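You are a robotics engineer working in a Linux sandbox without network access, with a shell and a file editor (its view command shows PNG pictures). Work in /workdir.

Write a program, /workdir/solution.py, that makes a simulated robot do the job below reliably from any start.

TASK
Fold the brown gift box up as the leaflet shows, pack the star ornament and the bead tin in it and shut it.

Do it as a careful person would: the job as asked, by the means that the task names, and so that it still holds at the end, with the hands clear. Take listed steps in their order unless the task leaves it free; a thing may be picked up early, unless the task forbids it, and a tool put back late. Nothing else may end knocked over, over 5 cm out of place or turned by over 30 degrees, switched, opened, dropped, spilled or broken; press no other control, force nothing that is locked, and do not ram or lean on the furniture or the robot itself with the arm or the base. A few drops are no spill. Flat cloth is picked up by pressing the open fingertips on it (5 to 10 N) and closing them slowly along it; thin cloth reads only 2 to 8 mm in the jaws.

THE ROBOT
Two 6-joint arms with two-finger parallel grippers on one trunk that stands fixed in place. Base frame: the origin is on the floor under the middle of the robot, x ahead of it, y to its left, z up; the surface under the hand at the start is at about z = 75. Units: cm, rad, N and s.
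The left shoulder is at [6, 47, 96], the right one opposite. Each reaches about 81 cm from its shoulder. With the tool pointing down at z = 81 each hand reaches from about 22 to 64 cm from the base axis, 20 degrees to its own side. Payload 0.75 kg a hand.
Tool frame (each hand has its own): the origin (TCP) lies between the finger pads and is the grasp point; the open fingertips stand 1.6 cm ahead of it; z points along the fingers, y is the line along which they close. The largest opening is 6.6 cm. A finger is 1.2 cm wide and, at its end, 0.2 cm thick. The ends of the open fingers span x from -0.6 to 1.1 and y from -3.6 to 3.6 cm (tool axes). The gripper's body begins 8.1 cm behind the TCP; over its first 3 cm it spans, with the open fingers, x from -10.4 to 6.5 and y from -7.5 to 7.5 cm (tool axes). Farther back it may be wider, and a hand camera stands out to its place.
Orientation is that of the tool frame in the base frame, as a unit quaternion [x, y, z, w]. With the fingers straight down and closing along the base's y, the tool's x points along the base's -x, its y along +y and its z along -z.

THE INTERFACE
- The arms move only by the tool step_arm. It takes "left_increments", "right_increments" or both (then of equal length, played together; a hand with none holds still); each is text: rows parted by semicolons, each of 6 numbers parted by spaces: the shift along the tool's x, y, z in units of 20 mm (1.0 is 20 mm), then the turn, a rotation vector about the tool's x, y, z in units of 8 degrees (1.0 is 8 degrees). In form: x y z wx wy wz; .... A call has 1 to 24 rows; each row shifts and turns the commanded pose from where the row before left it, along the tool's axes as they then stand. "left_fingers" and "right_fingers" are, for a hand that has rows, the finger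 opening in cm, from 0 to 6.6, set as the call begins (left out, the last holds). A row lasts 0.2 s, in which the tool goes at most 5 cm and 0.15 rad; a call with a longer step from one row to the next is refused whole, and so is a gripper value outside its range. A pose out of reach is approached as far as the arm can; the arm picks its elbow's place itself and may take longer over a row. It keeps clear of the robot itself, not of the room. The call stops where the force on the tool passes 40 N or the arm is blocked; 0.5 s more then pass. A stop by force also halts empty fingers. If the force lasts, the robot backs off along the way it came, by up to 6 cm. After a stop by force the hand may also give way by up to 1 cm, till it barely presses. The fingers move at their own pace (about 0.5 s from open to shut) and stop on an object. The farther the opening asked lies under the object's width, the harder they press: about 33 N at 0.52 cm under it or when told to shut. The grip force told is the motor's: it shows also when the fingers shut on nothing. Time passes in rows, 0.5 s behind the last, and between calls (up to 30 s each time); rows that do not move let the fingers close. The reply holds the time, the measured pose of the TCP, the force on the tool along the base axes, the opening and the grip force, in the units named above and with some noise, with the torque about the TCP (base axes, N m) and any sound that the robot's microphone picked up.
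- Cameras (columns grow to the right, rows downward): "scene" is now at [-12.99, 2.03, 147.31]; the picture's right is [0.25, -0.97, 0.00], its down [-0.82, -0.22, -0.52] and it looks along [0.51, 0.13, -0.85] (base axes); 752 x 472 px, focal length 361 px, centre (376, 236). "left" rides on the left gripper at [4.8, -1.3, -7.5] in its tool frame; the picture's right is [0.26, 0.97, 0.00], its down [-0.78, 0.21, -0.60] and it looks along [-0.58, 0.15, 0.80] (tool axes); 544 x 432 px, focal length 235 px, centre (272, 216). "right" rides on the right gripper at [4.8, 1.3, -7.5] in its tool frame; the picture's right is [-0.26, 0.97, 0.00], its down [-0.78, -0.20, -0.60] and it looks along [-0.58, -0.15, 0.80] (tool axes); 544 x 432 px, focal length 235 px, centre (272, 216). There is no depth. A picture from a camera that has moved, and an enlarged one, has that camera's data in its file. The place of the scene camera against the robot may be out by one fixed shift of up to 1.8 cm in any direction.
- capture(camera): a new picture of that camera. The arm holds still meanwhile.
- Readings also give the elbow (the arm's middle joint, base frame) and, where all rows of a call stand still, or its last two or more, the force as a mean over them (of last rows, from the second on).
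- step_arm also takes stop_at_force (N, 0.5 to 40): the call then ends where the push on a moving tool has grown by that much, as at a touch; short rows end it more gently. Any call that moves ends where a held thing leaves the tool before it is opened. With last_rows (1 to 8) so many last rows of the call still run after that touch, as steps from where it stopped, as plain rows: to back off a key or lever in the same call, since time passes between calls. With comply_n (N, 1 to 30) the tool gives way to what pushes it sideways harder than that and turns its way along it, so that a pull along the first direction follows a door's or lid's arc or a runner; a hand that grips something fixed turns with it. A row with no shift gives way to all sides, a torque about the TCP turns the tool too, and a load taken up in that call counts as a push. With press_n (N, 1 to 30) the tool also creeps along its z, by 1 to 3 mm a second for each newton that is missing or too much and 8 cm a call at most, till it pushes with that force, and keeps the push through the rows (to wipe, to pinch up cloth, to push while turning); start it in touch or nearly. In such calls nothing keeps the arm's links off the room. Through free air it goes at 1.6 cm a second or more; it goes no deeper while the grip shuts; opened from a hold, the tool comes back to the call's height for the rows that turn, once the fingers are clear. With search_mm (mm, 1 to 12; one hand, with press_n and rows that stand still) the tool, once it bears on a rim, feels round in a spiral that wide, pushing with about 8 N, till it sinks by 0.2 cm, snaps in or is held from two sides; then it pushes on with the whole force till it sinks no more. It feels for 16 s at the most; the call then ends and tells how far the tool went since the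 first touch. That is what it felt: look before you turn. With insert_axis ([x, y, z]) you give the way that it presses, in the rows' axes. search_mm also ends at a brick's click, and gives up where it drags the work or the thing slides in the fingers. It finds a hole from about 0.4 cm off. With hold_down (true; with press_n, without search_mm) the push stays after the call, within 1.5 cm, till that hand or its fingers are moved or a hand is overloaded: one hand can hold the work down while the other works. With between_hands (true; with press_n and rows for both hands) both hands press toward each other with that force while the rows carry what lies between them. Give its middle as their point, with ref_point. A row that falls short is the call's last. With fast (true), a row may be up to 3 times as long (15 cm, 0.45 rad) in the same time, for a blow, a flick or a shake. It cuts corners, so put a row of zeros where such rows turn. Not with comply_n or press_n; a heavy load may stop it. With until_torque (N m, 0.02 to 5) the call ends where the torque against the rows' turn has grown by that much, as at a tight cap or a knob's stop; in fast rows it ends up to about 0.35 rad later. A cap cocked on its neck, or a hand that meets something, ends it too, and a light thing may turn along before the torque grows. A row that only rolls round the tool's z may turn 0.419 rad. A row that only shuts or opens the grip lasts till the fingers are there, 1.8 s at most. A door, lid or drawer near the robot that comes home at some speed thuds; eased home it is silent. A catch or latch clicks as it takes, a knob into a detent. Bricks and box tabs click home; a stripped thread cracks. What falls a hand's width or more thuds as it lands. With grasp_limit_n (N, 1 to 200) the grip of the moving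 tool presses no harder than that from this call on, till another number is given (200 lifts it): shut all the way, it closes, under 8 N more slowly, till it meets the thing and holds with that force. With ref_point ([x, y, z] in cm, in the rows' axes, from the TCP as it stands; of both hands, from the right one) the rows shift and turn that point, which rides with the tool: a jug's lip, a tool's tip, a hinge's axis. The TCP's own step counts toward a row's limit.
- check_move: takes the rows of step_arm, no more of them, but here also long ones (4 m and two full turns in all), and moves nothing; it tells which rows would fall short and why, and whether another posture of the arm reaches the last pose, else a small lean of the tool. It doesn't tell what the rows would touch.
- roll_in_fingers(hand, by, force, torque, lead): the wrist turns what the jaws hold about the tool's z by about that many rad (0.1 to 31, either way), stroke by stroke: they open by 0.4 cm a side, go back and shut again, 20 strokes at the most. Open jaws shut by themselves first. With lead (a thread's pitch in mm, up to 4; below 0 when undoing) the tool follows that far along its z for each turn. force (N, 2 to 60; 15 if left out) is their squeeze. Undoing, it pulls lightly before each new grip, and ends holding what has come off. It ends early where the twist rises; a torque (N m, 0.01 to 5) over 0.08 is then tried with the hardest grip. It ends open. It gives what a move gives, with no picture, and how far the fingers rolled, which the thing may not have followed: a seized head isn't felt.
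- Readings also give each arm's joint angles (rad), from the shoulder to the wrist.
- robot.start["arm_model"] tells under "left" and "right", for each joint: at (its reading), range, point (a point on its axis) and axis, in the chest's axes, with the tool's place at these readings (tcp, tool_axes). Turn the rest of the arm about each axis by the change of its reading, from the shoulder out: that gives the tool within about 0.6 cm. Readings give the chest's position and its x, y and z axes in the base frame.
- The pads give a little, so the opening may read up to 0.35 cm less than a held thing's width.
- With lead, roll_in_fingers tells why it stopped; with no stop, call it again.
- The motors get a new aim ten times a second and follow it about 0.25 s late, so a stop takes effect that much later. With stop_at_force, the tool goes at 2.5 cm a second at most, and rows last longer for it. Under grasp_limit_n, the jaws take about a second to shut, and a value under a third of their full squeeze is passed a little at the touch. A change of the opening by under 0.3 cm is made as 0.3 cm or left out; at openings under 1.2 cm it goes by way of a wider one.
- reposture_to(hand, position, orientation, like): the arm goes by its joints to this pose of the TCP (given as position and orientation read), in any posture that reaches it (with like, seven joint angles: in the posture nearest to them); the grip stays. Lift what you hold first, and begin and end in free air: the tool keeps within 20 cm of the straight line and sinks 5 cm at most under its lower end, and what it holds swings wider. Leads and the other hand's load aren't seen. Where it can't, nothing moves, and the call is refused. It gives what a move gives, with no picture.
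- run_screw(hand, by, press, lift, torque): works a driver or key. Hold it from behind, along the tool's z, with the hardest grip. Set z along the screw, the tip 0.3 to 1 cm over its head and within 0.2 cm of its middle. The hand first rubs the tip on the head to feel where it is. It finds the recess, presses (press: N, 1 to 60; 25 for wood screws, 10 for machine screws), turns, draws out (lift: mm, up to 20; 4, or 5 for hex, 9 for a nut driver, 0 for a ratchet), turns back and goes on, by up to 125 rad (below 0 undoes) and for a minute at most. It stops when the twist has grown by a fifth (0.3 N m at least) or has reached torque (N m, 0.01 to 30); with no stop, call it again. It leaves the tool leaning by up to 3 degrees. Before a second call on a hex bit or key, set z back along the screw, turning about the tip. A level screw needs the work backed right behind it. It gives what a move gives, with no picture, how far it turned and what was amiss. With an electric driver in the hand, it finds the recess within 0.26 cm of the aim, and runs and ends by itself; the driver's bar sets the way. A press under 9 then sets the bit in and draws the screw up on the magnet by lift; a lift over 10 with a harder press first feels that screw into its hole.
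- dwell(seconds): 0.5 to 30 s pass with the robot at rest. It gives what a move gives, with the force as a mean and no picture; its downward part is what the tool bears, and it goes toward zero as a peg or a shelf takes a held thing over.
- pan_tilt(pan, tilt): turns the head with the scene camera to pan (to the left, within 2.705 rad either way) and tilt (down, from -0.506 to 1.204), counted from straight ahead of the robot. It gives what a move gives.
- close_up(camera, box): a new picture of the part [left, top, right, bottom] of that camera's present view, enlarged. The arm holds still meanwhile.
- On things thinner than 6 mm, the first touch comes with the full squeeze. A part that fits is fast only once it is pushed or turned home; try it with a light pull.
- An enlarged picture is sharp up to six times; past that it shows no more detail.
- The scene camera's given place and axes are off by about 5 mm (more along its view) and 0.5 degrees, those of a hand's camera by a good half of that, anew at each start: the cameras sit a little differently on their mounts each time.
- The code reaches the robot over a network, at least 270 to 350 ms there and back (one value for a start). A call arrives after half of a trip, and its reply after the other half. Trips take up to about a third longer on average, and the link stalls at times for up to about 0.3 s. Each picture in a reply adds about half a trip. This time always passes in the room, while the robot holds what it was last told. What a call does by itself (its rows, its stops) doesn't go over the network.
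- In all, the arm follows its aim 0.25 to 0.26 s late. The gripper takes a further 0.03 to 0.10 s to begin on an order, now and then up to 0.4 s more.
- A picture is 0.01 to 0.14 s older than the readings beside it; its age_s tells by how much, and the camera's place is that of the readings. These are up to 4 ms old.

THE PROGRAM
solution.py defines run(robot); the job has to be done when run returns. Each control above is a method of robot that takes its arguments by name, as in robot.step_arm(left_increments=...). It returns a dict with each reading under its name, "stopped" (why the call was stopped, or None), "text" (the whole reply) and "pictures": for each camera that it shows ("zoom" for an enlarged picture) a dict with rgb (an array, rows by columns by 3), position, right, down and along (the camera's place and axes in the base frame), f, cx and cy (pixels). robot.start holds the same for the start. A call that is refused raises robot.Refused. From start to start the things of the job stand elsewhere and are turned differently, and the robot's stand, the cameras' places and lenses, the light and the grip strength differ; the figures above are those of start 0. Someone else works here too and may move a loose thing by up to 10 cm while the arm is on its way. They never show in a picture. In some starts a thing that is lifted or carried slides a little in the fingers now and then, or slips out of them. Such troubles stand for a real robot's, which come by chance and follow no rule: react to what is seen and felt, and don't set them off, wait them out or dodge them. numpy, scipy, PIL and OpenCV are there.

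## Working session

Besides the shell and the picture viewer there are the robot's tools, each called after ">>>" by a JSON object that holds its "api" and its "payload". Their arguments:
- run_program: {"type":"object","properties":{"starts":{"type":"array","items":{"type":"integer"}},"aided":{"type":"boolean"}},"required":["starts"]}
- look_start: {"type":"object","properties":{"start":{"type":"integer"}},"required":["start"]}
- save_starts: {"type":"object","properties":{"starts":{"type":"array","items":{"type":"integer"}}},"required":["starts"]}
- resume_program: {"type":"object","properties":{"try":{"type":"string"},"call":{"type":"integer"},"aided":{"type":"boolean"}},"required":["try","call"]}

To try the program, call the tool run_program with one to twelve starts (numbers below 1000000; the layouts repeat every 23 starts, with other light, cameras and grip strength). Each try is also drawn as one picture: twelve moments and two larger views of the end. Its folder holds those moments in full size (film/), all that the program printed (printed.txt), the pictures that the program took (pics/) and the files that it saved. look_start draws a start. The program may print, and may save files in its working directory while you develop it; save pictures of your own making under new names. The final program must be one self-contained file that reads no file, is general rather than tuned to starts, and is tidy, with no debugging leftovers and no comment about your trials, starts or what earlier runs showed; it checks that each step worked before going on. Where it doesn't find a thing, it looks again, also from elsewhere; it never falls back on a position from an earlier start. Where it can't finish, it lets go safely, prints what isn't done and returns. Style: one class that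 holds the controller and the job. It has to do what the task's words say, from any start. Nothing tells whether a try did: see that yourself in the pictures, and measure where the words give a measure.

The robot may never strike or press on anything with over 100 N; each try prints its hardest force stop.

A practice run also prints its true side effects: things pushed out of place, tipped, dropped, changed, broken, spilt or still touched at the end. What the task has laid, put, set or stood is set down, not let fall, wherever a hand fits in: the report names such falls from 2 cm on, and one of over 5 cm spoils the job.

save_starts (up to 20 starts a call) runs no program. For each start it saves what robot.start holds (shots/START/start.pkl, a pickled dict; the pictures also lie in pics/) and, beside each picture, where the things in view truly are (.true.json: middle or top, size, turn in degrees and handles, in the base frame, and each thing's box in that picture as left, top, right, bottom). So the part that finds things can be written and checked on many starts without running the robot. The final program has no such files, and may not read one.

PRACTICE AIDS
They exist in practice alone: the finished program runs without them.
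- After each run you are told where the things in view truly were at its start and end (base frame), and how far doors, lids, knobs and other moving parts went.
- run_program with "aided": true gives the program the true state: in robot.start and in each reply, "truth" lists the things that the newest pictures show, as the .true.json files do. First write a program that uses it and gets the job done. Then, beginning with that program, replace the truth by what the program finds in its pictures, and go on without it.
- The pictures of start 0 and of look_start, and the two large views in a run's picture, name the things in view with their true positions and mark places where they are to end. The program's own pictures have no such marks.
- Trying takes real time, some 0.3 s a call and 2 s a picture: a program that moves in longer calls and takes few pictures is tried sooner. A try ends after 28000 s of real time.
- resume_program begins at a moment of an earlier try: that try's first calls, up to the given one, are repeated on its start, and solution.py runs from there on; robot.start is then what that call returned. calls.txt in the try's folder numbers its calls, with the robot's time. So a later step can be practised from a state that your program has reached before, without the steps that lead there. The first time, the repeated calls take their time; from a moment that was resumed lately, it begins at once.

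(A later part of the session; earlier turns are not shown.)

>>> {"api": "run_program", "payload": {"starts": [306], "aided": true}}

```text
start 306: the program ran to its end; ended at 390 s after 170 calls; force stops 0; side effects: none; picture: runs/120_start306/film.png
truly, at the start (base frame, cm): brown gift box middle [46.9, 4.2, 75.1], turned 146.0 degrees; star ornament middle [32.1, 28.1, 76.4], turned -81.0 degrees; brown gift box inside top [46.8, 4.1, 75.3], turned 146.0 degrees; bead tin middle [41.4, 28.0, 76.4], turned -91.0 degrees; folded yellow t-shirt middle [40.0, 46.5, 78.1], turned -89.0 degrees; brown gift box right back ear middle [32.4, 1.1, 75.1], turned to 0.0 degrees (shut 90.0, open 0.0); brown gift box right lid wing middle [27.4, -8.2, 75.1], turned to 0.0 degrees (shut 90.0, open 0.0); folded red t-shirt middle [41.0, 46.9, 76.0], turned -91.0 degrees; brown gift box back wall middle [40.9, -4.7, 75.1], turned to -0.0 degrees (shut 90.0, open 0.0); brown gift box lid middle [35.1, -13.1, 75.1], turned to 0.0 degrees (shut 90.0, open 0.0); ornament board middle [36.9, 28.0, 75.3], turned -91.0 degrees; brown gift box right side middle [38.4, 9.9, 75.1], turned to -0.0 degrees (shut 90.0, open 0.0); brown gift box lid flap middle [29.7, -21.2, 75.1], turned to 0.0 degrees (shut 90.0, open 0.0); brown gift box right front ear middle [44.5, 18.8, 75.1], turned to -0.0 degrees (shut 90.0, open 0.0); brown gift box left lid wing middle [42.5, -18.5, 75.1], turned to 0.0 degrees (shut 90.0, open 0.0); brown gift box left back ear middle [49.3, -10.3, 75.1], turned to 0.0 degrees (shut 90.0, open 0.0)
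truly, at the end (base frame, cm): brown gift box middle [45.9, 0.1, 75.2], turned 142.0 degrees; star ornament middle [32.1, 28.1, 76.4], turned -81.0 degrees; brown gift box inside top [45.8, 0.0, 75.3], turned 142.0 degrees; bead tin middle [41.4, 28.0, 76.4], turned -91.0 degrees; folded yellow t-shirt middle [40.0, 46.5, 78.1], turned -89.0 degrees; paint dabber middle [39.0, -34.5, 78.9], turned 90.0 degrees; folded red t-shirt middle [41.0, 46.9, 76.0], turned -91.0 degrees; ornament board middle [36.9, 28.0, 75.3], turned -91.0 degrees; brown gift box lid flap middle [27.0, -24.1, 75.1], turned to -0.0 degrees (shut 90.0, open 0.0); orange beaker middle [49.0, -36.0, 77.3], turned 90.0 degrees; brown gift box left lid wing middle [40.0, -22.3, 75.2], turned to 0.5 degrees (shut 90.0, open 0.0); brown gift box lid middle [33.0, -16.4, 75.1], turned to 0.0 degrees (shut 90.0, open 0.0); brown gift box right lid wing middle [25.6, -11.0, 75.2], turned to 0.0 degrees (shut 90.0, open 0.0); brown gift box right front ear middle [46.1, 13.6, 77.7], turned to -1.2 degrees (shut 90.0, open 0.0)
truly, parts that move: brown gift box right back ear turns from 90 (shut) to 0 (open) degrees: 0 at the start, -7.9 to 0.3 on the way, -1.2 at the end; brown gift box right lid wing turns from 90 (shut) to 0 (open) degrees: 0 at the start, 0 to 0 on the way, 0 at the end; brown gift box back wall turns from 90 (shut) to 0 (open) degrees: -0 at the start, -0.4 to 0.3 on the way, -0 at the end; brown gift box lid turns from 90 (shut) to 0 (open) degrees: 0 at the start, -0.2 to 0.2 on the way, 0 at the end; brown gift box right side turns from 90 (shut) to 0 (open) degrees: -0 at the start, -0 to 140 on the way, 81.5 at the end; brown gift box lid flap turns from 90 (shut) to 0 (open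) degrees: 0 at the start, 0 to 0 on the way, -0 at the end; brown gift box right front ear turns from 90 (shut) to 0 (open) degrees: -0 at the start, -7.6 to -0 on the way, -1.2 at the end; brown gift box left lid wing turns from 90 (shut) to 0 (open) degrees: 0 at the start, 0 to 0.5 on the way, 0.5 at the end
Not done: fold the left side up; fold the right back ear in; fold the left back ear in; loosen the inner wall; fold the right front ear in; fold the left front ear in; fold the front up and roll it in; fold the right back ear clear of the back; fold the left back ear clear of the back; fold the back up; fold the right wing in; fold the left wing in; fold the flap in; pack the star ornament; pack the bead tin; shut the lid
[170 389s] END real 220
```

```bash
cd /workdir; cp old/final_118.py solution.py; d=$(ls -td runs/* | head -1); echo $d; grep "BEGIN\|peek\|TROUBLE\| fit .* sr" $d/log.txt | cut -c1-190 ; grep -A22 -m2 BEGIN $d/log.txt | tail -22 | grep move | cut -c1-130
```

```text
runs/120_start306
[15 33s] BEGIN pinch right side [ 46.5   4.7 -33.9] cost 1.6 ['right -6 -15 0']
[29 92s] peek 1 held [ 47.    4.3 -34. ] 0  | r op 4.10/0 r40.0 tip [-8.61 -6.09  1.46] miss [ 0.6 -0.1 -0.7] F [ 1 -2 22]
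[35 103s] fit 5 sr 1s true [ 46.8   4.1 -34. ] perr [-0.4  0.4  0.2]  | Rs=0(-0)
[35 103s] BEGIN pinch right side [ 46.4   4.5 -33.8] cost 3.6 ['right -6 -15 0']
[48 132s] peek 2 held [ 46.8   4.1 -34. ] 0  | r op 3.90/0 r40.3 tip [-8.55 -6.32  1.51] miss [ 0.6 -0.3 -0.7] F [ 0 -8 24]
[54 143s] fit 7 sr 0s true [ 46.8   4.  -34. ] perr [-0.4  0.5  0.3]  | Rs=0(-0)
[54 143s] BEGIN pinch right side [ 46.4   4.5 -33.7] cost 5.2 ['right -3 -22.5 0']
[66 169s] peek 3 held [ 46.8   4.1 -34. ] 0  | r op 4.06/0 r40.0 tip [-8.26 -3.1   1.69] miss [ 0.9 -0.1 -0.7] F [ 1 -3 22]
[72 181s] fit 9 sr 0s true [ 46.7   4.  -34. ] perr [-0.3  0.4  0.5]  | Rs=0(-0)
[72 181s] BEGIN pinch right side [ 46.4   4.4 -33.5] cost 6.9 ['right -6 -15 0']
[84 208s] peek 4 held [ 46.7   4.  -34. ] 0  | r op 3.94/0 r39.8 tip [-8.37 -6.25  1.64] miss [ 0.9 -0.3 -0.7] F [ 1 -3 21]
[90 219s] fit 11 sr 0s true [ 46.6   3.9 -34. ] perr [-0.1  0.4  0.8]  | Rs=0(-1)
[90 219s] BEGIN pinch right side [ 46.5   4.3 -33.2] cost 8.5 ['right -3 -22.5 0']
[104 247s] peek 5 held [ 46.6   3.9 -34. ] 0  | r op 4.06/0 r39.8 tip [-8.52 -3.23  1.66] miss [ 0.7 -0.2 -0.7] F [ 0 -2 22]
[110 259s] fit 13 sr 0s true [ 46.6   3.8 -34. ] perr [-0.2  0.5  0.7]  | Rs=0(-1)
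[110 259s] BEGIN pinch right side [ 46.4   4.3 -33.3] cost 9.8 ['right -6 -7.5 0']
[124 289s] peek 6 held [ 46.4   3.9 -34. ] 0 Rs=6 | r op 4.25/0 r39.8 tip [-8.87 -6.26  1.59] miss [ 0.4 -0.3 -0.6] F [-1 -3 22]
[130 300s] fit 15 sr 0s true [ 46.3   3.8 -34. ] perr [-0.1  0.5  0.7]  | Rs=6(-1)
[130 300s] BEGIN pinch right side [ 46.2   4.3 -33.3] cost 9.7 ['right -6 -7.5 0']
[142 327s] peek 7 held [ 46.4   3.9 -34. ] 0 Rs=49 | r op 4.80/9 r41.0 tip [-9.41 -6.15  1.84] miss [-0.2 -0.2 -0.3] F [-1 -5 24]
[149 340s] fit 17 sr 0s true [ 46.3   3.7 -33. ] perr [-0.2  0.5 -0. ]  | Rs=24(-1)
[149 340s] BEGIN pinch right side [ 46.1   4.2 -33. ] cost 10.4 ['right -6 -7.5 0']
[164 375s] peek 8 held [ 46.   -0.1 -38. ] 0 Rs=140 Rf=-8 Rb=-8 | r op 0.27/20 r42.9 tip [-4.72 -5.94  2.11] miss [ 0.5  0.1 -0. ] F [ 0  0 19]
[170 389s] fit 19 sr 1s true [ 45.9   0.1 -38. ] perr [-0.2  0.6  0.4]  | Rs=82(-1)
[40 114s]   move r op 6.59/0 r-2.2 tip [-10.4   -5.78   1.48] miss [-0.1  0.2  0.1] F [ 0  7 -2]
[41 115s]   move r op 6.59/0 r-1.6 tip [-10.36  -5.96   1.39] miss [-0.   0.   0.1] F [-2  5 -2]
[42 117s]   move r op 6.51/0 r-6.4 tip [-10.49  -6.15   0.33] miss [-0.2 -0.1 -0.2] F [ 1  3 19]
[43 120s]   move r op 6.55/0 r1.6 tip [-10.37  -6.3    0.32] miss [-0.  -0.3 -0.1] F [ 0  1 21]
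[44 121s]   move r op 6.59/0 r-2.2 tip [-10.38  -6.27   0.12] miss [-0.  -0.3  0. ] F [ 1 -6 24]
[45 123s]   move r op 5.54/6 r-2.4 tip [-9.88 -6.26  0.16] miss [ 0.  -0.3  0. ] F [ 0 -4 22]
[46 128s]   move r op 3.94/0 r40.3 tip [-8.55 -6.34  1.52] miss [ 0.6 -0.3 -0.6] F [ 1 -8 25]
[49 134s]   move r op 3.90/0 r40.3 tip [-8.78 -6.14  3.19] miss [ 0.4 -0.1 -0.3] F [ 1  5 -3]
[59 153s]   move r op 6.59/0 r-2.2 tip [-10.31  -2.93   1.27] miss [ 0.   0.1 -0.1] F [-1  6 -3]
[60 155s]   move r op 6.51/0 r-6.4 tip [-10.17  -3.07   0.47] miss [ 0.2 -0.1 -0.1] F [ 1  0 20]
[61 158s]   move r op 6.55/0 r1.5 tip [-10.06  -3.01   0.47] miss [ 0.3 -0.  -0.1] F [-1  3 21]
[62 159s]   move r op 6.59/0 r-2.5 tip [-10.13  -3.03   0.26] miss [ 0.2 -0.  -0. ] F [ 1 -3 22]
[63 161s]   move r op 5.85/5 r-2.7 tip [-9.74 -3.05  0.27] miss [ 0.2 -0.  -0. ] F [-1  2 21]
[64 166s]   move r op 4.06/0 r39.7 tip [-8.28 -3.09  1.68] miss [ 0.9 -0.1 -0.7] F [ 0 -3 22]
```

```bash
cd /workdir; cmp solution.py old/final_118.py && echo same; cmp final.py old/final_118.py && echo same2; wc -l solution.py src/*.py; grep -n "def goals" -A60 src/f_job.py
```

```text
same
same2
  2156 solution.py
   298 src/a_geometry.py
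   106 src/b2_pictures.py
   379 src/b_stages.py
   287 src/c_control.py
   326 src/d_vision.py
   152 src/e_planner.py
   608 src/f_job.py
  4312 total
574:    def goals(self):
575-        """The job in the leaflet's order: each goal with what it lacks, the step toward it and the tries it may take."""
576-        def crease(name, way, least, step, tries=4):
577-            return f'fold the {name} {way}', lambda: least - self.angle(name), partial(step, name), tries
578-
579-        def thing(name):
580-            return f'pack the {name}', partial(self.unpacked, name), partial(self.pack, name), 8
581-
582-        return [*(crease(f'{side} side', 'up', 77, self.fold_side, 18) for side in SIDES),
583-                *(crease(f'{side} back ear', 'in', 82, self.fold_ear) for side in SIDES),
584-                ('loosen the inner wall', lambda: 24 - self.angle(*ROLLED), self.loosen_inner, 12),
585-                *(crease(f'{side} front ear', 'in', 82, self.fold_ear) for side in SIDES),
586-                ('fold the front up and roll it in', lambda: BARRED * (not self.locked()), self.fold_front, 9),
587-                *(crease(f'{side} back ear', 'clear of the back', 84, self.fold_ear) for side in SIDES),
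588-                ('fold the back up', lambda: 33 - self.angle('back'), self.fold_back, 4),
589-                *(crease(f'{side} wing', 'in', 88, self.fold_wing) for side in SIDES),
590-                ('fold the flap in', lambda: max(57 - self.angle('flap'), 45 - self.angle('back', 'lid')), self.fold_flap, 4),
591-                *map(thing, THINGS),
592-                ('shut the lid', lambda: max(176 - self.angle('back', 'lid'), 48 - self.angle('flap')), self.shut, 9)]
593-
594-    def run(self):
595-        goals = self.goals()
596-        try:
597-            self.look_round()
598-            while goals and self.insist(*goals[0]):
599-                del goals[0]
600-        except Exception as trouble:
601-            print(f'Stopped: {trouble}.')
602-        self.let_go()
603-        self.clear_away()
604-        print('Not done: ' + '; '.join(goal[0] for goal in goals) if goals else 'The box is folded, packed and shut.')
605-
606-
607-def run(robot):
608-    GiftBoxJob(robot).run()
```

```bash
cd /workdir; cat src/f_job.py
```

```text
    # ------------------------------------------------------------------------ what the steps have in common

    def locked(self):
        return self.clicks > 0 and self.angle('front') > 80

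    def attempt(self, aim, action, *arguments):
        try:
            action(*arguments)
        except RuntimeError as trouble:
            print(f'Trying to {aim}: {trouble}.')
            return False
        return True

    def let_go(self):
        for hand in self.engaged[::-1]:
            self.attempt('let go', self.withdraw, hand)

    def clear_away(self):
        for hand in HANDS * 2:
            self.attempt('clear away', self.park, hand)

    def review(self):
        """Let go, the hand that came last first, and look at the box from where the hands are and from above.

        A lid may spring open some seconds after it was let go, so it is always judged once more from a later picture.
        """
        self.let_go()
        views = [self.snap(hand) for hand in HANDS if not self.parked(hand)]
        self.clear_away()
        view, stayed = self.look_down()
        if self.recognise([view] + views * stayed) and not self.swung:
            return
        if self.locked():
            self.unsure.update(SPRUNG_OPEN)
            view, _ = self.look_down()
        else:
            self.expect(self.shape())
        if not self.recognise([view]):
            raise RuntimeError('the box does not look as it should')

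    def insist(self, goal, lack, step, tries):
        """Do a step till the pictures show that nothing is lacking; each near miss earns a little leniency."""
        leniency = 0
        for _ in range(tries):
            before, self.chosen = lack(), None
            if before <= leniency:
                return True
            leniency = min(leniency + 1.5, LENIENCY) if before < 10 else 0
            smooth = self.attempt(goal, step)
            self.review()
            if self.chosen and not (smooth and lack() < before - 4):
                self.blame(*self.chosen)
        return lack() <= LENIENCY

    def reach(self, way, tip, jaws, searching=False):
        """Bring a hand to where its work begins, and make sure that the box is still where it was."""
        self.withdraw(way.hand)
        self.arms[way.hand].flip = way.flip
        tool = self.tool_for(way.hand, tip)
        centres, radii = (part[:-2 * len(FINGER)] for part in arm_balls(way.hand, tool, jaws))
        if clearance(centres, radii, self.obstacles + [TABLE]) < -.7:
            raise RuntimeError(f'there is no room for the {way.hand} hand')
        self.travel(way.hand, tool, jaws)
        views = [self.snap(way.hand)]
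        if not self.engaged:
            view, stayed = self.look_down()
            if not stayed:
                raise RuntimeError('the box has moved')
            views.append(view)
        elif searching:
            views.append(self.snap('scene'))
        self.refit(views, searching)

    def take(self, way, grip, jaws=2.5, depth=2.1, thickness=(.1, .6)):
        """Clasp a panel; `grip` gives the tip frame by the estimate as it then stands."""
        self.reach(way, back_off(grip(), depth + 2.5), jaws)
        self.settle(way.hand, back_off(grip(), depth + .7))
        self.go(way.hand, grip(), pace=1.5)
        self.seize(way.hand, *thickness)

    def hold_front(self, way):
        """Each grip on the front wall works its tabs a little loose, so they are pressed home again from time to time."""
        if self.grips_left <= 0:
            (presser,), _ = self.choose(('press',))
            self.press_top(presser)
            self.park(presser.hand)
        self.grips_left -= 1
        self.take(way, lambda: front_grip(way), depth=3.6, thickness=(.55, 1.3))

    def on_top(self, way):
        """A loaded finger drifts toward its shoulder, so it is set down on the farther part of the front wall's top."""
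        return shift(y=-.18 * np.sign(apply(inverse(self.box()), [SHOULDER[way.hand]])[0, 1])) @ top_press(way)

    def press_top(self, way):
        spot = self.on_top(way)
        self.bear_on(way, spot, 32)
        self.pause(1.5)
        height = self.tip(way.hand, measured=True)[2, 3]
        self.go(way.hand, spot, above(spot, 1.5))
        if height < 4.7:
            self.stages['press', ].failures.append((self.state[PLACE].copy(), (way.index[0], 0)))
            raise RuntimeError('the finger has slipped off the front wall')
        self.grips_left = 4

    def bear_on(self, way, spot, force):
        self.reach(way, back_off(spot, 5), 0)
        self.settle(way.hand, above(spot, .8))
        self.go(way.hand, spot, (spot, down(force)), pace=1.2)

    def lift_off(self, hand, path, upright, jaws=None):
        """A slanting fingertip may stick in the card and lift the box with it; pressed down more upright, it comes free."""
        def free():
            return self.shows_lying(hand, 1.2) or self.shows_lying('scene', .25)

        self.go(hand, *path, jaws=jaws, free=True)
        self.engaged.remove(hand)
        if not free():
            for force in (12, 16, 20):
                self.go(hand, above(upright, 1), upright, (upright, down(force)), pace=.6, wait=2)
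                self.go(hand, upright, above(upright, 1.5), path[-1], pace=1)
                if free():
                    break
            raise RuntimeError('the box has come away with the finger')

    def overbend(self, hand, name, grip, top, rest):
        """Card springs back, so take a crease well past its place, let it set there and ease it back."""
        start = self.angle(name)
        top = next((angle for angle in range(top, top - 12, -2) if self.attainable(hand, self.tool_for(hand, grip(angle + 1)))), top)
        self.expect({name: rest})
        self.go(hand, *[grip(angle) for angle in np.linspace(start, top, 12)])
        self.pause(5)
        self.go(hand, *[grip(angle) for angle in np.linspace(top, rest + 2, 7)])

    def draw_lid(self, way, path, pull, seconds):
        """Lead the flap along a path with a pull away from the lid's hinge, and let the creases set at its end."""
        self.go(way.hand, *[(flap_grip(way, *angles), pull * face(90 - sum(angles[1:3]))) for angles in path], pace=2.2)
        self.pause(seconds)

    # ------------------------------------------------------------------------ the steps

    def look_round(self):
        """Find the mat and the flat box, and learn from it how each arm's readings err."""
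        for hand in HANDS:
            self.park(hand)
        self.locate()
        self.refit(self.look_down()[:1])
        self.survey()
        for hand in HANDS:
            view = self.overlook(hand, self.state[PLACE][:2])
            for spans in ((6, 6, 12), (1.5, 1.5, 4)):
                self.sight_box(view, spans)
            self.refit([view])
            self.park(hand)
        self.survey()
        self.plan()

    def overlook(self, hand, spot):
        """A picture of a spot on the table, taken by a hand from well above."""
        heading = np.degrees(np.arctan2(*(SHOULDER[hand][:2] - spot)[::-1]))
        poses = (shift(*spot, MAT_HEIGHT) @ rz(heading) @ shift(back, 0, 19) @ ry(back - 10) @ rz(180) @ DOWN
                 for back in range(10, 40, 4))
        self.travel(hand, next((pose for pose in poses if self.solve(hand, pose)[1] > 3), PARKED[hand]), WIDE)
        return self.snap(hand)

    def pinch(self, name, angle, way):
        """Break a crease of the flat card: one finger bears on this side of it, the other prises the edge up.

        The card is thin, so each finger first feels how high it lands, which tells the roll that sets both down.
        """
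        hand, rise, span = way.hand, LENGTHS[name] * sin(angle), LENGTHS[name] * cos(angle)
        jaws, press = span + 1.25, down(15 if angle > 6 else 20)

        def pivot(height, roll, opening=jaws):
            return astride(name, way, -.5, height, roll, -opening / 2)

        def touch(pose, finger):
            self.go(hand, pose, (pose, press), pace=.5, wait=1)
            return apply(self.tip(hand, True), [(0, finger, 0)])[0, 2] - TIP_HALF_WIDTH * abs(sin(way.lean))

        self.reach(way, pivot(rise + 3, 0), WIDE)
        self.settle(hand, pivot(rise + 1.3, -2), jaws=jaws)
        mat = touch(pivot(jaws * sin(7), -7), jaws / 2)
        card = touch(pivot(mat + CARD, 2), -jaws / 2)
        sag = (self.tip(hand, True) - self.tip(hand))[2, 1]
        level = np.clip(np.degrees((mat - card) / jaws - sag), -6, 1) - .2 + min(angle, 10) / 4
        self.go(hand, (pivot(card, level), press))
        self.expect({name: .5 * angle + 20})
        squeeze = dict(jaws=span - .9, grasp_limit_n=7 if angle < 2.5 else 11)
        self.go(hand, *[(pivot(card, level, jaws - closed), press) for closed in np.linspace(0, .85, 5)], wait=1, **squeeze)
        caught, rolls = self.opening(hand), level + np.r_[np.linspace(.6, 3, 5), np.linspace(4.5, 24, 9), np.linspace(27.6, 43, 5)]
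        if caught > span - .4:
            self.go(hand, *[(pivot(card + .004 * roll, roll, min(caught, span + .6)), press) for roll in rolls], **squeeze)
            self.pause(2.5)
        self.go(hand, above(self.tip(hand), 1.3), jaws=self.opening(hand), pace=.7)
        self.lift_off(hand, (above(self.tip(hand), .5), pivot(4.5, 0)), pivot(card, 3, WIDE), WIDE)
        if caught <= span - .4:
            raise RuntimeError('the finger has missed the edge')

    def gather(self, name, way):
        """Shut the jaws round a side that is partly up, so that it rises between them."""
        self.reach(way, astride(name, way, 2, 6), WIDE)
        hand, angle, length = way.hand, self.angle(name), LENGTHS[name]
        rise, span = length * sin(angle), length * cos(angle)
        foot = astride(name, way, -.4, .3, 0, -span / 2 - .55)
        self.settle(hand, above(foot, rise + .5), jaws=span + 1.1)
        self.go(hand, foot, (foot, down(6)), pace=.7)
        self.expect({name: 50})
        self.arms[hand].gripping = True
        self.go(hand, (astride(name, way, -.2, .3, 0, -span / 2), down(6)), jaws=0, grasp_limit_n=10, wait=3)
        self.go(hand, *[astride(name, way, (length - rise / sin(a) / 2) * cos(a), .25 + .9 * (length * sin(a) - rise))
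                        for a in np.linspace(angle, 90, 9)], jaws=0, grasp_limit_n=20, pace=.5, wait=2)
        self.seize(hand)

    def fold_side(self, name):
        angle, bending = self.angle(name), self.stages['bend', name]
        if angle < 22:
            return self.pinch(name, angle, *self.begin(('pinch', name)))
        if angle < 62:
            way, = self.begin(('pinch', name), bending.table.min(0))
            self.survey()
            self.gather(name, way)
            out = self.tip(way.hand, measured=True)[2, 3] - CARD / 2
            self.haul(way.hand, bending.table[(slice(None), *way.index)] + bending.later)
        else:
            (way,), out = self.begin(('bend', name)), 3.
            self.take(way, lambda: side_grip(name, way, self.angle(name)))
        self.expect({name: 80})
        self.go(way.hand, *[side_grip(name, way, angle, out) for angle in np.linspace(90, 130, 6)],
                (side_grip(name, way, SIDE_BEND, out), down(16)))
        self.pause(5)
        self.go(way.hand, *[side_grip(name, way, angle, out) for angle in np.linspace(130, 82, 7)])
        self.haul(way.hand, bending.later)

    def fold_ear(self, name):
        side = PANELS[name].parent
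        if self.locked():
            way, holder = self.begin(('ear again', name))
            self.hold_front(holder)
        else:
            way, holder = self.begin(('ear' if self.angle('front') < 10 else 'ear meanwhile', name))
            self.bear_on(holder, finger_on(holder), 8)
        self.take(way, lambda: ear_grip(name, way, self.angle(name), self.angle(side)))
        upright = max(86, self.angle(side))
        self.overbend(way.hand, name, lambda angle: ear_grip(name, way, angle, upright), EAR_BEND, 86)

    def loosen_inner(self):
        self.pinch('inner', self.angle(*ROLLED), *self.begin(('pinch', 'inner')))

    def curl_front(self):
        """Curl the inner wall over, then raise the front wall by it while the other hand keeps the base down."""
        raising = self.stages['raise', ]
        way, = self.begin(('curl',), raising.table.min(0))
        self.survey()
        self.take(way, lambda: inner_grip(way, [self.angle(name) for name in ROLLED]), 2.2, 1.9)
        self.expect(dict(top=15, inner=58))
        self.go(way.hand, *[inner_grip(way, angles) for angles in CURL[:3]], pace=1)
        self.haul(way.hand, raising.table[(slice(None), *way.index)] + raising.later, .1)
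        self.go(way.hand, *[(inner_grip(way, angles), down(3)) for angles in CURL[3:]], pace=1)
        self.expect(dict(zip(ROLLED, CURL[-1])))
        _, holder = self.choose(('raise',), held=way)[0]
        self.bear_on(holder, finger_on(holder), 12)
        self.expect(dict(front=26, top=3, inner=52))
        self.go(way.hand, *[(inner_grip(way, angles), 5 * face(angles[0])) for angles in RAISE], pace=1)
        self.pause(3.5)
        self.go(way.hand, inner_grip(way, (24, 10, 46)), pace=1)
        self.withdraw(way.hand)

    def push_front(self):
        """Push the front wall upright from below, so that its crease sets further."""
        way, holder = self.begin(('push',))
        self.bear_on(holder, finger_on(holder), 12)
        self.reach(way, above(front_push(way, max(self.angle('front') - 8, 9), 8.9), 3), 0)
        start = self.angle('front')
        under = max(start - 8, 9)
        self.settle(way.hand, front_push(way, under, 7.9), front_push(way, under, 5.9))
        self.expect(dict(front=49))
        self.go(way.hand, front_push(way, under), *[(front_push(way, angle), force * face(angle)) for angle, force
                                                    in zip(np.linspace(start, 86, 8), (1, 4, 5, 5, 5, 5, 5, 5))], pace=1)
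        self.pause(4)
        self.go(way.hand, (front_push(way, 70), 3 * face(70)), front_push(way, 55), front_push(way, 40), front_push(way, 40, 7.9))

    def stand_sides(self, way):
        """Hold both sides upright: the jaws bear on the back ears' sloping corners and squeeze them together."""
        self.reach(way, above(over_ears(way, self.shape()), 4), WIDE)
        corners, lean = over_ears(way, self.shape()), 92 - self.angle('left side', 'right side') / 2
        self.settle(way.hand, above(corners, .8))
        self.go(way.hand, corners, (corners, down(14)), pace=.4, wait=1)
        drift = 0
        for sink in 4.6 * np.radians(np.linspace(0, lean, int(max(lean, 0) / 3) + 2)[1:]):
            drift += .7 * (self.tip(way.hand, measured=True) - corners)[1, 3]
            self.go(way.hand, (shift(0, -drift, -sink) @ corners, down(14)), jaws=WIDE - 2 * sink, wait=2, grasp_limit_n=7)
        self.expect({'left side': 90, 'right side': 90})

    def press_tabs(self, way, presser):
        """One hand bears on the wall's top while the other slides down it in a light grip, which draws the inner wall along."""
< truncated lines 297-332 >
...hdraw(clamp.hand)
                self.unroll(way, path[::-2] + path[:1])

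    def unroll(self, way, path):
        """An inner wall that has not locked springs against the jaws, so ease it out the way that it went in."""
        self.arms[way.hand].gripping = self.arms[way.hand].holding = False
        for step in path:
            self.go(way.hand, shift(y=.3) @ rolling(way, *step), jaws=max(step[4] + 1, self.opening(way.hand)), pace=1)
        self.go(way.hand, shift(0, 2.5, .5) @ rolling(way, *path[-1]))

    def fold_front(self):
        """The hands work close to the back ears here, so these are looked at again each time."""
        ear = min(BACK_EARS, key=self.angle)
        try:
            if self.angle('front') < 16:
                self.curl_front()
            elif self.angle('front') < 42:
                self.push_front()
            elif self.angle(ear) < 77:
                self.fold_ear(ear)
            else:
                self.roll_front()
        finally:
            self.expect({name: self.angle(name) for name in BACK_EARS})

    def fold_back(self):
        """One hand tips the box so that the other can take the flap, and by it raises the back wall and creases the lid.

        The wall only follows while the lid is taut, which takes more of a pull once the lid's crease has given way.
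        """
        way, holder = self.begin(('back',))
        hand, first, pull = way.hand, lowering(*map(self.angle, COVER)), 2 + min(self.angle('lid'), 42) / 6
        self.hold_front(holder)
        grip = self.tip(holder.hand)
        self.arms[hand].flip = way.flip
        self.travel(hand, self.tool_for(hand, back_off(flap_grip(way, *first[0]), 7)), 6.4)
        self.expect(dict(back=41, lid=12, flap=0))
        try:
            self.go(holder.hand, *[tilted(tilt) @ grip for tilt in np.linspace(0, first[0][0], 6)], swing=4)
            self.settle(hand, back_off(flap_grip(way, *first[0]), 3.7))
            self.go(hand, flap_grip(way, *first[0]), pace=1.5)
            self.seize(hand)
            self.go_together({hand: [flap_grip(way, *angles) for angles in first],
                              holder.hand: [tilted(angles[0]) @ grip for angles in first]}, 9, 20)
        except RuntimeError:
            self.withdraw(hand)
            self.go(holder.hand, grip, swing=3)
            raise
        self.draw_lid(way, ERECT, pull, 4)
        self.draw_lid(way, CREASE_LID[:-1], 0, 4)
        self.go(hand, flap_grip(way, *CREASE_LID[-1]), pace=2.5)

    def fold_wing(self, name):
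        way, holder = self.begin(('wing', name), task=wing_task(name, self.shape()))
        self.hold_front(holder)
        self.take(way, lambda: wing_grip(name, way, self.shape(), self.angle(name)), 3, 1.6)
        self.expect(dict(flap=-10))
        self.overbend(way.hand, name, lambda angle: wing_grip(name, way, self.shape(), angle), WING_BEND, 90)

    def fold_flap(self):
        way, holder = self.begin(('flap',), task=flap_task(self.shape()))
        self.hold_front(holder)
        self.take(way, lambda: flap_grip(way, 0, *map(self.angle, COVER)), 3, 2.4)
        folding = flap_folding(self.shape())[1:]
        self.expect(dict(back=41, lid=13, flap=FLAP_REST))
        self.draw_lid(way, folding, 5, 4)
        self.draw_lid(way, LIFT_LID, 4, 2.5)
        self.swung = False
        self.go(way.hand, flap_grip(way, 0, 44, 12, 68), pace=2)

    def seek(self, name):
        """Look for a thing all over the mat: from the head, then in the box and round it with the hands."""
        self.survey()
        middle, spans = (*self.mat.mean(0), 0), np.ptp(self.mat, axis=0) / 2 + 4
        found = self.find_thing(name, self.snap('scene', grid(*(self.mat.T + (-5, 5)), [MAT_HEIGHT])), middle, spans)
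        for hand, aside in (('left', 0), ('left', 20), ('right', -20)):
            if found is None:
                found = self.find_thing(name, self.overlook(hand, self.state[PLACE][:2] + (0, aside)), middle, spans)
                self.park(hand)
        if found is None:
            raise RuntimeError('it is not to be seen')
        self.note(name, found)
        return found

    def pose_of(self, found):
        """The pose of a sighted thing in the box frame."""
        return inverse(self.box()) @ lying(found.place, found.height)

    def note(self, name, found):
        """A thing in the box goes where the box goes, so its spot is kept in the box frame."""
        self.spots[name] = self.pose_of(found)[:2, 3] if found else NOWHERE

    def unpacked(self, name):
        """What a thing lacks of being packed; one that has fallen into the box is worth two tries at setting it down."""
        return BARRED if np.abs(self.spots[name]).max() > 6 else 3 * (name not in self.set_down)

    def pack(self, name):
        """Take a thing to a free seat in the box; if the box is no longer there on arrival, put the thing back."""
        thing, found = THINGS[name], self.seek(name)
        if not self.unpacked(name):
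            return
        self.set_down.discard(name)
        fetch = fetching(thing, self.pose_of(found))
        effort = [self.strain(hand, self.state[None, PLACE], fetch, self.bounds).min() for hand in HANDS]
        self.begin(('seat', name), np.array(effort)[:, None])
        found, (other,) = self.seek(name), THINGS.keys() - {name}
        seats = np.vstack([thing.seat, grid((-3.5, 3.5), (-3.4, 3))])
        seat = seats[np.minimum(np.linalg.norm(seats - self.spots[other], axis=1), 5.8).argmax()]
        fetch = fetching(thing, self.pose_of(found), seat, self.shape())
        costs = np.vstack([self.strain(hand, self.state[None, PLACE], fetch, self.bounds) for hand in HANDS])
        way = way_of(fetch, *np.unravel_index(costs.argmin(), costs.shape))
        source = self.pick_up(name, found, way)
        path = ferry(thing, way, place_of(source), seat, self.shape())
        self.go(way.hand, *path, pace=2.2)
        if not self.shows_lying('scene', .5):
            self.go(way.hand, *path[::-1], pace=2.2)
            self.put_down(thing, way.hand, source @ thing_grip(thing, way))
            raise RuntimeError('the box has moved')
        self.put_down(thing, way.hand, seated(thing, way, seat))
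        self.set_down.add(name)
        self.note(name, self.find_thing(name, self.snap(way.hand), place_of(self.box() @ shift(*seat)), (4, 4)))

    def pick_up(self, name, found, way):
        """Close in on a thing by the hand's own camera and lift it; gives the pose that it had in the box frame."""
        thing, hand = THINGS[name], way.hand
        grip = thing_grip(thing, way)
        self.reach(way, back_off(self.pose_of(found) @ grip, 7), WIDE)
        for _ in range(2):
            before, found = found, self.find_thing(name, self.snap(hand), found.place, (11, 11))
            if found is None or np.linalg.norm((found.place - before.place)[:2]) > 2.5:
                raise RuntimeError('it has moved')
            self.settle(hand, above(self.pose_of(found) @ grip, 2.6))
        for height in (0, 1.5):
            self.go(hand, above(self.pose_of(found) @ grip, height), pace=1.2)
            self.seize(hand, *thing.width, force=15)
        return self.pose_of(found)

    def put_down(self, thing, hand, tip):
        self.settle(hand, above(tip, 1.4))
        self.seize(hand, *thing.width, force=15)
        self.go(hand, tip, (tip, down(4)), pace=.6)
        self.grip(hand, self.opening(hand) + 1.1)
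        self.arms[hand].gripping = self.arms[hand].holding = False
        self.go(hand, above(self.tip(hand), 6), free=True)
        self.engaged.remove(hand)

    def steady_front(self, way):
        """Press the front wall's tabs fully home once more, then bear on it from where the lid will not come."""
        spot = front_press(way)
        self.press_top(way)
        self.settle(way.hand, above(spot, 1.5), above(spot, .8))
        self.go(way.hand, spot, (spot, down(12.5)), pace=1.2)
        return spot

    def tuck_flap(self, way, pusher):
        """One finger curls the flap in while the other draws the lid down after it.

        The pushing hand backs them and tells how far the box slides. A flap that lands on the wall is curled in further.
        """
        self.reach(way, tucking(way, 'flap', 56, self.angle('flap'), 2.3, gap=3), TUCK_JAWS, searching=True)
        lid, flap, push = self.angle('lid'), self.angle('flap'), (self.tip(pusher.hand), LID_HOLD)
        self.expect(SPRUNG_OPEN)
        if not 45 < lid < 74:
            raise RuntimeError('the lid has not followed')
        self.settle(way.hand, tucking(way, 'flap', lid, flap, 2.3, gap=1))
        path = [(lid, angle, 2.3) for angle in np.linspace(flap, TUCK_BEND, 3)]
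        path += [(angle, TUCK_BEND, (TUCK_JAWS * sin(angle + TUCK_SLOPE) - .19) / sin(TUCK_BEND))
                 for angle in (62, 68, 73, 77, 80) if angle > lid]
        squeeze = 0
        for lead in (.45, .85, 1.25):
            for step in path:
                aim, force = tucking(way, 'flap', *step), tuck_force(*step, flap) + down(2 * (step[0] > lid))
                for _ in range(3 if step[1] == TUCK_BEND else 1):
                    self.go_together({way.hand: [(shift(y=-squeeze) @ aim, force)],
                                      pusher.hand: [(shift(y=squeeze / 3) @ push[0], push[1] - (0, .8 * force[1], 0))]}, pace=.5)
                    ahead, high = (self.tip(way.hand, True) - aim)[1:3, 3]
                    short = lead + ahead - (self.tip(pusher.hand, True) - push[0])[1, 3]
                    squeeze = np.clip(squeeze + .6 * short, 0, lead + .8)
                    if short < .25:
                        break
                if high > 1:
                    break
            if high < .25 + lead / 4:
                break
            path = path[-4:-3] + path[-4:]
        else:
            raise RuntimeError('the flap has caught on the front wall')
        self.go_together({way.hand: [(tucking(way, 'lid', 80, 0, 12.94, 60), down(2)), (tucking(way, 'lid', 81, 0, 12.94, 75), down(3))],
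                          pusher.hand: [push]}, swing=3)
        self.press_lid(way)

    def press_lid(self, way):
        """One finger pushes the lid down till the other meets the front wall, so that it ends level."""
        self.unsure.update(SPRUNG_OPEN)
        self.expect(dict(back=90, lid=89, flap=90))
        level = tucking(way, 'lid', 90, 0, 12.7, 90)
        self.go(way.hand, (tucking(way, 'lid', 82, 0, 12.8, 90), down(2)), (level, down(3)), (level, down(12)), pace=.5, swing=3, wait=6)

    def reopen(self):
        """A lid that has come down with its flap outside stays there, so lift it by the flap till it springs open."""
        way, = self.begin(('reopen',), task=reopening_task(self.shape()))
        self.take(way, lambda: flap_grip(way, 0, *map(self.angle, COVER)), 3, 2.4)
        path = [flap_grip(way, *angles) for angles in reopening(self.shape())]
        self.expect(dict(back=50, lid=40))
        self.go(way.hand, *path, pace=1.2)

    def shut(self):
        """Push the back wall upright and the lid over till the wings have entered, then tuck the flap in."""
        if self.angle('flap') < 50 or self.swung and self.angle('lid') > 30 and self.angle('back', 'lid') <= 165:
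            return self.reopen() if self.angle('back', 'lid') > 135 else self.fold_flap()
        way, presser, tucker = self.begin(('shut',))
        if self.angle('back', 'lid') > 165:
            self.reach(tucker, tucking(tucker, 'lid', 70, 0, 12.8, 90), TUCK_JAWS)
            self.settle(tucker.hand, tucking(tucker, 'lid', self.angle('back', 'lid') - 93, 0, 12.8, 90))
            return self.press_lid(tucker)
        spot = self.steady_front(presser)

        def first():
            return self.angle('back'), self.angle('lid'), 11.5, max(17, self.angle('back', 'lid') - 32), 0

        self.reach(way, back_off(lid_push(way, *first(), gap=1.2), 2.5), SWING_JAWS)
        self.settle(way.hand, lid_push(way, *first(), gap=.8))
        path = [first()] + [step for step in SWING if step[0] + step[1] > self.angle('back', 'lid') + 8]
        self.expect(dict(back=90, lid=55))
        self.swung = True
        steps = [(lid_push(way, *step), step[4] * face(-step[0] - step[1]) + down(step[4] / 4)) for step in path]
        try:
            for step in steps:
                self.go(way.hand, step, pace=.6)
                if (self.tip(way.hand, True) - step[0])[2, 3] > .8:
                    raise RuntimeError('the lid is stuck')
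            self.go(way.hand, (steps[-1][0], LID_HOLD))
            self.lift_off(presser.hand, (spot, shift(0, 3.7, 3) @ spot), spot @ rx(-18))
            del self.unsure['back']
            self.tuck_flap(tucker, way)
        finally:
            self.withdraw(tucker.hand)
            back = [lid_push(way, *step, gap=.6) for step in path[::-1]]
            self.go(way.hand, *[tip for tip in back if tip[1, 3] < self.tip(way.hand)[1, 3]], pace=1.2)

    # ------------------------------------------------------------------------ the job

    def goals(self):
        """The job in the leaflet's order: each goal with what it lacks, the step toward it and the tries it may take."""
        def crease(name, way, least, step, tries=4):
            return f'fold the {name} {way}', lambda: least - self.angle(name), partial(step, name), tries

        def thing(name):
            return f'pack the {name}', partial(self.unpacked, name), partial(self.pack, name), 8

        return [*(crease(f'{side} side', 'up', 77, self.fold_side, 18) for side in SIDES),
                *(crease(f'{side} back ear', 'in', 82, self.fold_ear) for side in SIDES),
                ('loosen the inner wall', lambda: 24 - self.angle(*ROLLED), self.loosen_inner, 12),
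                *(crease(f'{side} front ear', 'in', 82, self.fold_ear) for side in SIDES),
                ('fold the front up and roll it in', lambda: BARRED * (not self.locked()), self.fold_front, 9),
                *(crease(f'{side} back ear', 'clear of the back', 84, self.fold_ear) for side in SIDES),
                ('fold the back up', lambda: 33 - self.angle('back'), self.fold_back, 4),
                *(crease(f'{side} wing', 'in', 88, self.fold_wing) for side in SIDES),
                ('fold the flap in', lambda: max(57 - self.angle('flap'), 45 - self.angle('back', 'lid')), self.fold_flap, 4),
                *map(thing, THINGS),
                ('shut the lid', lambda: max(176 - self.angle('back', 'lid'), 48 - self.angle('flap')), self.shut, 9)]

    def run(self):
        goals = self.goals()
        try:
            self.look_round()
            while goals and self.insist(*goals[0]):
                del goals[0]
        except Exception as trouble:
            print(f'Stopped: {trouble}.')
        self.let_go()
        self.clear_away()
        print('Not done: ' + '; '.join(goal[0] for goal in goals) if goals else 'The box is folded, packed and shut.')


def run(robot):
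    GiftBoxJob(robot).run()
```

```bash
cd /workdir; ls | head -50; ls runs 2>/dev/null | tail -5; cat devrun.py | head -150
```

```text
__pycache__
arm.py
box.py
dev.py
devrun.py
dry
exp.py
final.py
job.py
job2.py
job3.py
job4.py
job5.py
job6.py
job7.py
kin.py
lib.py
lib2.py
m.png
m2.png
old
pics
prim.py
probe.py
runs
shots
solution.py
src
start0
tools
vk.py
119_start319
119_start329
119_start334
119_start358
120_start306
"""Development wrapper: logs, checkpoints, and (aided) repairs the estimate from the truth."""
import sys,os,pickle,time,copy,traceback; sys.path.insert(0,'/workdir')
from final import *
np.set_printoptions(precision=1,suppress=True,linewidth=220)
TN={'front':'front wall','top':'wall top','inner':'inner wall','back':'back wall','flap':'lid flap','right wing':'right lid wing','left wing':'left lid wing'}
SHORT=dict(zip(NAMES,'base front top inner back lid flap Rs Rf Rb Rw Ls Lf Lb Lw'.split()))
def parse(truths):
    T={}
    for t in truths:
        for k in t or (): T[k['name']]=k
    ang={n:T['brown gift box '+TN.get(n,n)]['now'] for n in NAMES[1:] if 'brown gift box '+TN.get(n,n) in T}
    b=T.get('brown gift box'); place=None
    if b: place=np.array([*b['centre'][:2],b['yaw']%360-180])
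    return Record(angles=ang,place=place,tilt=b and b.get('tilt'),things={n:T[n] for n in THINGS if n in T},raw=T)
class Dev(GiftBoxJob):
    REPAIR=True; STOP=None; DETAIL=(); LOUD=False
    def __init__(s,robot):
        super().__init__(robot); s.calls=0; s.nfit=0; s.t0=time.time(); s.known={}; s.step=''; s.last_truth=robot.start.get('truth')
    def say(s,*a,quiet=False):
        for f in [open('log.txt','a')]+[sys.stdout]*(not quiet and s.LOUD): print('[%d %.0fs]'%(s.calls,s.reply['time_s']),*a,flush=True,file=f)
    def hands(s): return ' '.join('%s op %.2f/%.0f r%.1f tip %s miss %s F %s'%(h[0],s.opening(h),s.reply[h+'_grasp_force'],np.degrees(np.arcsin(s.tip(h,True)[2,1])),np.array2string(s.tip(h,True)[:3,3],precision=2),(s.tip(h,True)-s.tip(h))[:3,3],np.round(s.box()[:3,:3].T@s.reply[h+'_ft_force']).astype(int)) for h in s.engaged)
    def attempt(s,aim,action,*a):
        def f():
            try: action(*a)
            except RuntimeError as e: s.say('TROUBLE',aim,e,'@',[l.name for l in traceback.extract_tb(e.__traceback__)][2:],quiet=True); raise
        return super().attempt(aim,f)
    def call(s,control,**a):
        s.calls+=1; r=super().call(control,**a)
        if r.get('pictures'): s.last_pic=next(iter(r['pictures'].values())); s.last_truth=r.get('truth')
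        extra=[l for l in r['text'].split('\n') if l and not l.startswith(('time_s','left_','right_','chest','head pan','left joints','right joints','stops so far'))]
        if extra and control in('step_arm','dwell'): s.say('TEXT',' | '.join(extra)[:110])
        return r
    def snap(s,camera,around=None):
        v=super().snap(camera,around); v.raw=s.last_pic; v.truth=s.last_truth; return v
    def allowed(s,*a):
        s.calls+=1; ok=super().allowed(*a)
        if not ok: s.say('route refused')
        return ok
    def pause(s,seconds):
        super().pause(seconds); s.peek('held')
    def peek(s,tag,force=False):
        if not(force or any(d in s.step for d in s.DETAIL)): return
        h=s.engaged[-1] if s.engaged else 'left'; v=s.snap(h); T=parse([v.truth]); s.npeek=getattr(s,'npeek',0)+1
        cv2.imwrite('p%03d.png'%s.npeek,v.raw['rgb'][...,::-1])
        s.say('peek',s.npeek,tag,T.place,T.tilt,' '.join('%s=%.0f'%(SHORT[n],a) for n,a in T.angles.items() if abs(a-s.known.get(n,0))>1.5),'|',s.hands(),quiet=True)
        s.known.update({n:a for n,a in T.angles.items() if abs(a-s.known.get(n,0))>1.5})
    def send(s,*a,**o):
        super().send(*a,**o)
        if s.engaged and not s.free:
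            if any(d+'!' in s.DETAIL for d in s.step.split()): s.peek('go',True)
            else: s.say('  move',s.hands(),quiet=True)
    free=False
    def play(s,rows,jaws,free=False,**o):
        s.free=free
        try: super().play(rows,jaws,free,**o)
        finally: s.free=False
    def settle(s,*a,**k):
        d,s.DETAIL=s.DETAIL,()
        try: super().settle(*a,**k)
        finally: s.DETAIL=d
    def refit(s,views,searching=False):
        released=searching
        s.nfit+=1; T=parse([v.truth for v in sorted(views,key=lambda v:v.camera)])
        rec=dict(state=s.state.copy(),spread=s.spread.copy(),unsure=dict(s.unsure),mat=s.mat,clutter=s.clutter,mount={h:s.arms[h].mount for h in HANDS},engaged=list(s.engaged),
                 views=[dict(camera=v.camera,joints=getattr(v,'joints',None),truth=v.truth,pic={k:(cv2.imencode('.png',x)[1] if k=='rgb' else x) for k,x in v.raw.items()}) for v in views],step=s.step,known=dict(s.known),released=released)
        t=time.time(); super().refit(views,released); t=time.time()-t; note=''
        if T.place is not None or T.angles:
            s.known.update(T.angles); err={n:s.angle(n)-x for n,x in T.angles.items()}; perr=s.state[PLACE]-T.place if T.place is not None else np.zeros(3)
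            bad={n:e for n,e in err.items() if abs(e)>2.5 and n!='top' and not(n=='inner' and abs(e+err.get('top',0))<3)}
            note='true %s perr %s %s | '%(T.place,perr,'TILT%s'%T.tilt if T.tilt else '')+' '.join('%s=%.0f(%+.0f)'%(SHORT[n],T.angles[n],err[n]) for n in T.angles if n in rec['unsure'] or n in bad)
            if s.REPAIR and released and (max(map(abs,bad.values()),default=0)>5 or np.abs(perr/(.7,.7,2)).max()>1):
                note+=' REPAIRED'; s.state,s.spread=rec['state'].copy(),rec['spread'].copy()
                if T.place is not None: s.state[PLACE]=T.place
                s.state[ANGLES]=[s.known.get(n,s.angle(n)) for n in NAMES[1:]]
                s.spread[:17]=0; s.spread[:,:17]=0; s.doubt(slice(0,17),[.05]*3+[.3]*14)
                s.spread=inverse(s.fit(views,np.ones(len(NAMES),bool),(.8,.5,.35,.25,.18,.14)))
        else: note='est %s '%s.state[PLACE]+' '.join('%s=%.0f'%(SHORT[n],s.angle(n)) for n in NAMES if n in rec['unsure'])
        rec['after']=s.state.copy(); pickle.dump(rec,open('fit%03d.pkl'%s.nfit,'wb'))
        s.say('fit',s.nfit,''.join(v.camera[0] for v in views),'%.0fs'%t,note)
    FORCE=0
    def shows_lying(s,camera,reach):
        old=s.agreement; got=[]
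        def spy(view,shape,panels,par=.3):
            a,b=old(view,shape,panels,0),old(view,shape,panels,1); got.append('%.2f of %.0f'%(a/max(1,a-b),a-b)); return old(view,shape,panels,par)
        s.agreement=spy
        try: r=super().shows_lying(camera,reach)
        finally: del s.agreement
        if s.step=='shut' and camera!='scene' and r and not s.FORCE: s.shows_lying('scene',.25)
        b=parse([s.last_truth]); s.say('lying',s.step,camera,r,*got,b.place,b.tilt)
        if s.step=='shut' and s.FORCE: s.FORCE-=1; return False
        return r
    def begin(s,key,extra=0.,**k):
        ways=super().begin(key,extra,**k); s.step=' '.join(key)
        s.say('BEGIN',s.step,s.state[PLACE],'cost %.1f'%s.choose(key,extra)[1],[' '.join('%s'%v if k=='hand' else '%g'%v for k,v in vars(w).items() if k!='index') for w in ways]); return ways
    def anchor(s,h):
        p=s.reading(h); super().anchor(h); s.say('anchor',h,'moved',(s.reading(h)-p)[:3,3],'bias',s.arms[h].bias*1000)
    def bear_on(s,way,*a):
        s.say('bear',' '.join('%s'%v for k,v in vars(way).items() if k!='index')); super().bear_on(way,*a)
    def pick_up(s,name,found,way):
        s.say('pick',' '.join('%s'%v for k,v in vars(way).items() if k!='index')); return super().pick_up(name,found,way)
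    def haul(s,hand,*a):
        p=s.state[PLACE].copy(); super().haul(hand,*a); s.say('haul',hand,p,'->',s.state[PLACE])
    def find_thing(s,name,view,*a):
        f=super().find_thing(name,view,*a); T=parse([view.truth]).things.get(name); s.nthing=getattr(s,'nthing',0)+1
        cv2.imwrite('t%02d.png'%s.nthing,view.raw['rgb'][...,::-1])
        s.say('thing',s.nthing,name,view.camera,f and (f.place,f.height,round(float(f.score),2)),T and (T['centre'],T['yaw'],T['tilt'])); return f
    def checkpoint(s):
        st={k:v for k,v in s.__dict__.items() if k not in('robot','stages','reply','last_pic','head','places')}
        st['head']=Record(camera='scene',pose=s.head.pose,focus=s.head.focus,centre=s.head.centre,size=s.head.size)
        st['reply']={k:v for k,v in s.reply.items() if k!='pictures'}; st['goal']=s.goal_index
        pickle.dump(st,open('ck%d.pkl'%s.calls,'wb'))
    def insist(s,goal,lack,step,tries):
        s.goal_index=[g[0] for g in s.goals()].index(goal)
        if s.goal_index<getattr(s,'first_goal',0): return True
        if s.STOP and s.STOP in goal: return False
        def logged():
            s.checkpoint(); s.say('GOAL',goal,'lack %.0f'%lack(),'real %.0f'%(time.time()-s.t0)); step()
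        return super().insist(goal,lack,logged,min(tries,getattr(s,'TRIES',99)))
    def look_round(s):
        if not getattr(s,'resume',None): return super().look_round()
        st=pickle.load(open(s.resume,'rb')); s.first_goal=st.pop('goal'); st.pop('t0'); [st.pop(k,None) for k in list(st) if k.isupper() or k in('resume','first_goal')]; s.__dict__.update(st); s.unsure={}
        for a in s.arms.values(): a.__dict__.setdefault('holding',False); a.__dict__.setdefault('adrift',False)
        s.plan()
def launch(robot,**o):
    d=Dev(robot); d.__dict__.update(o)
    try: d.run()
    except Exception: traceback.print_exc(file=sys.stdout)
    d.LOUD=True; d.say('END real %.0f'%(time.time()-d.t0))
```

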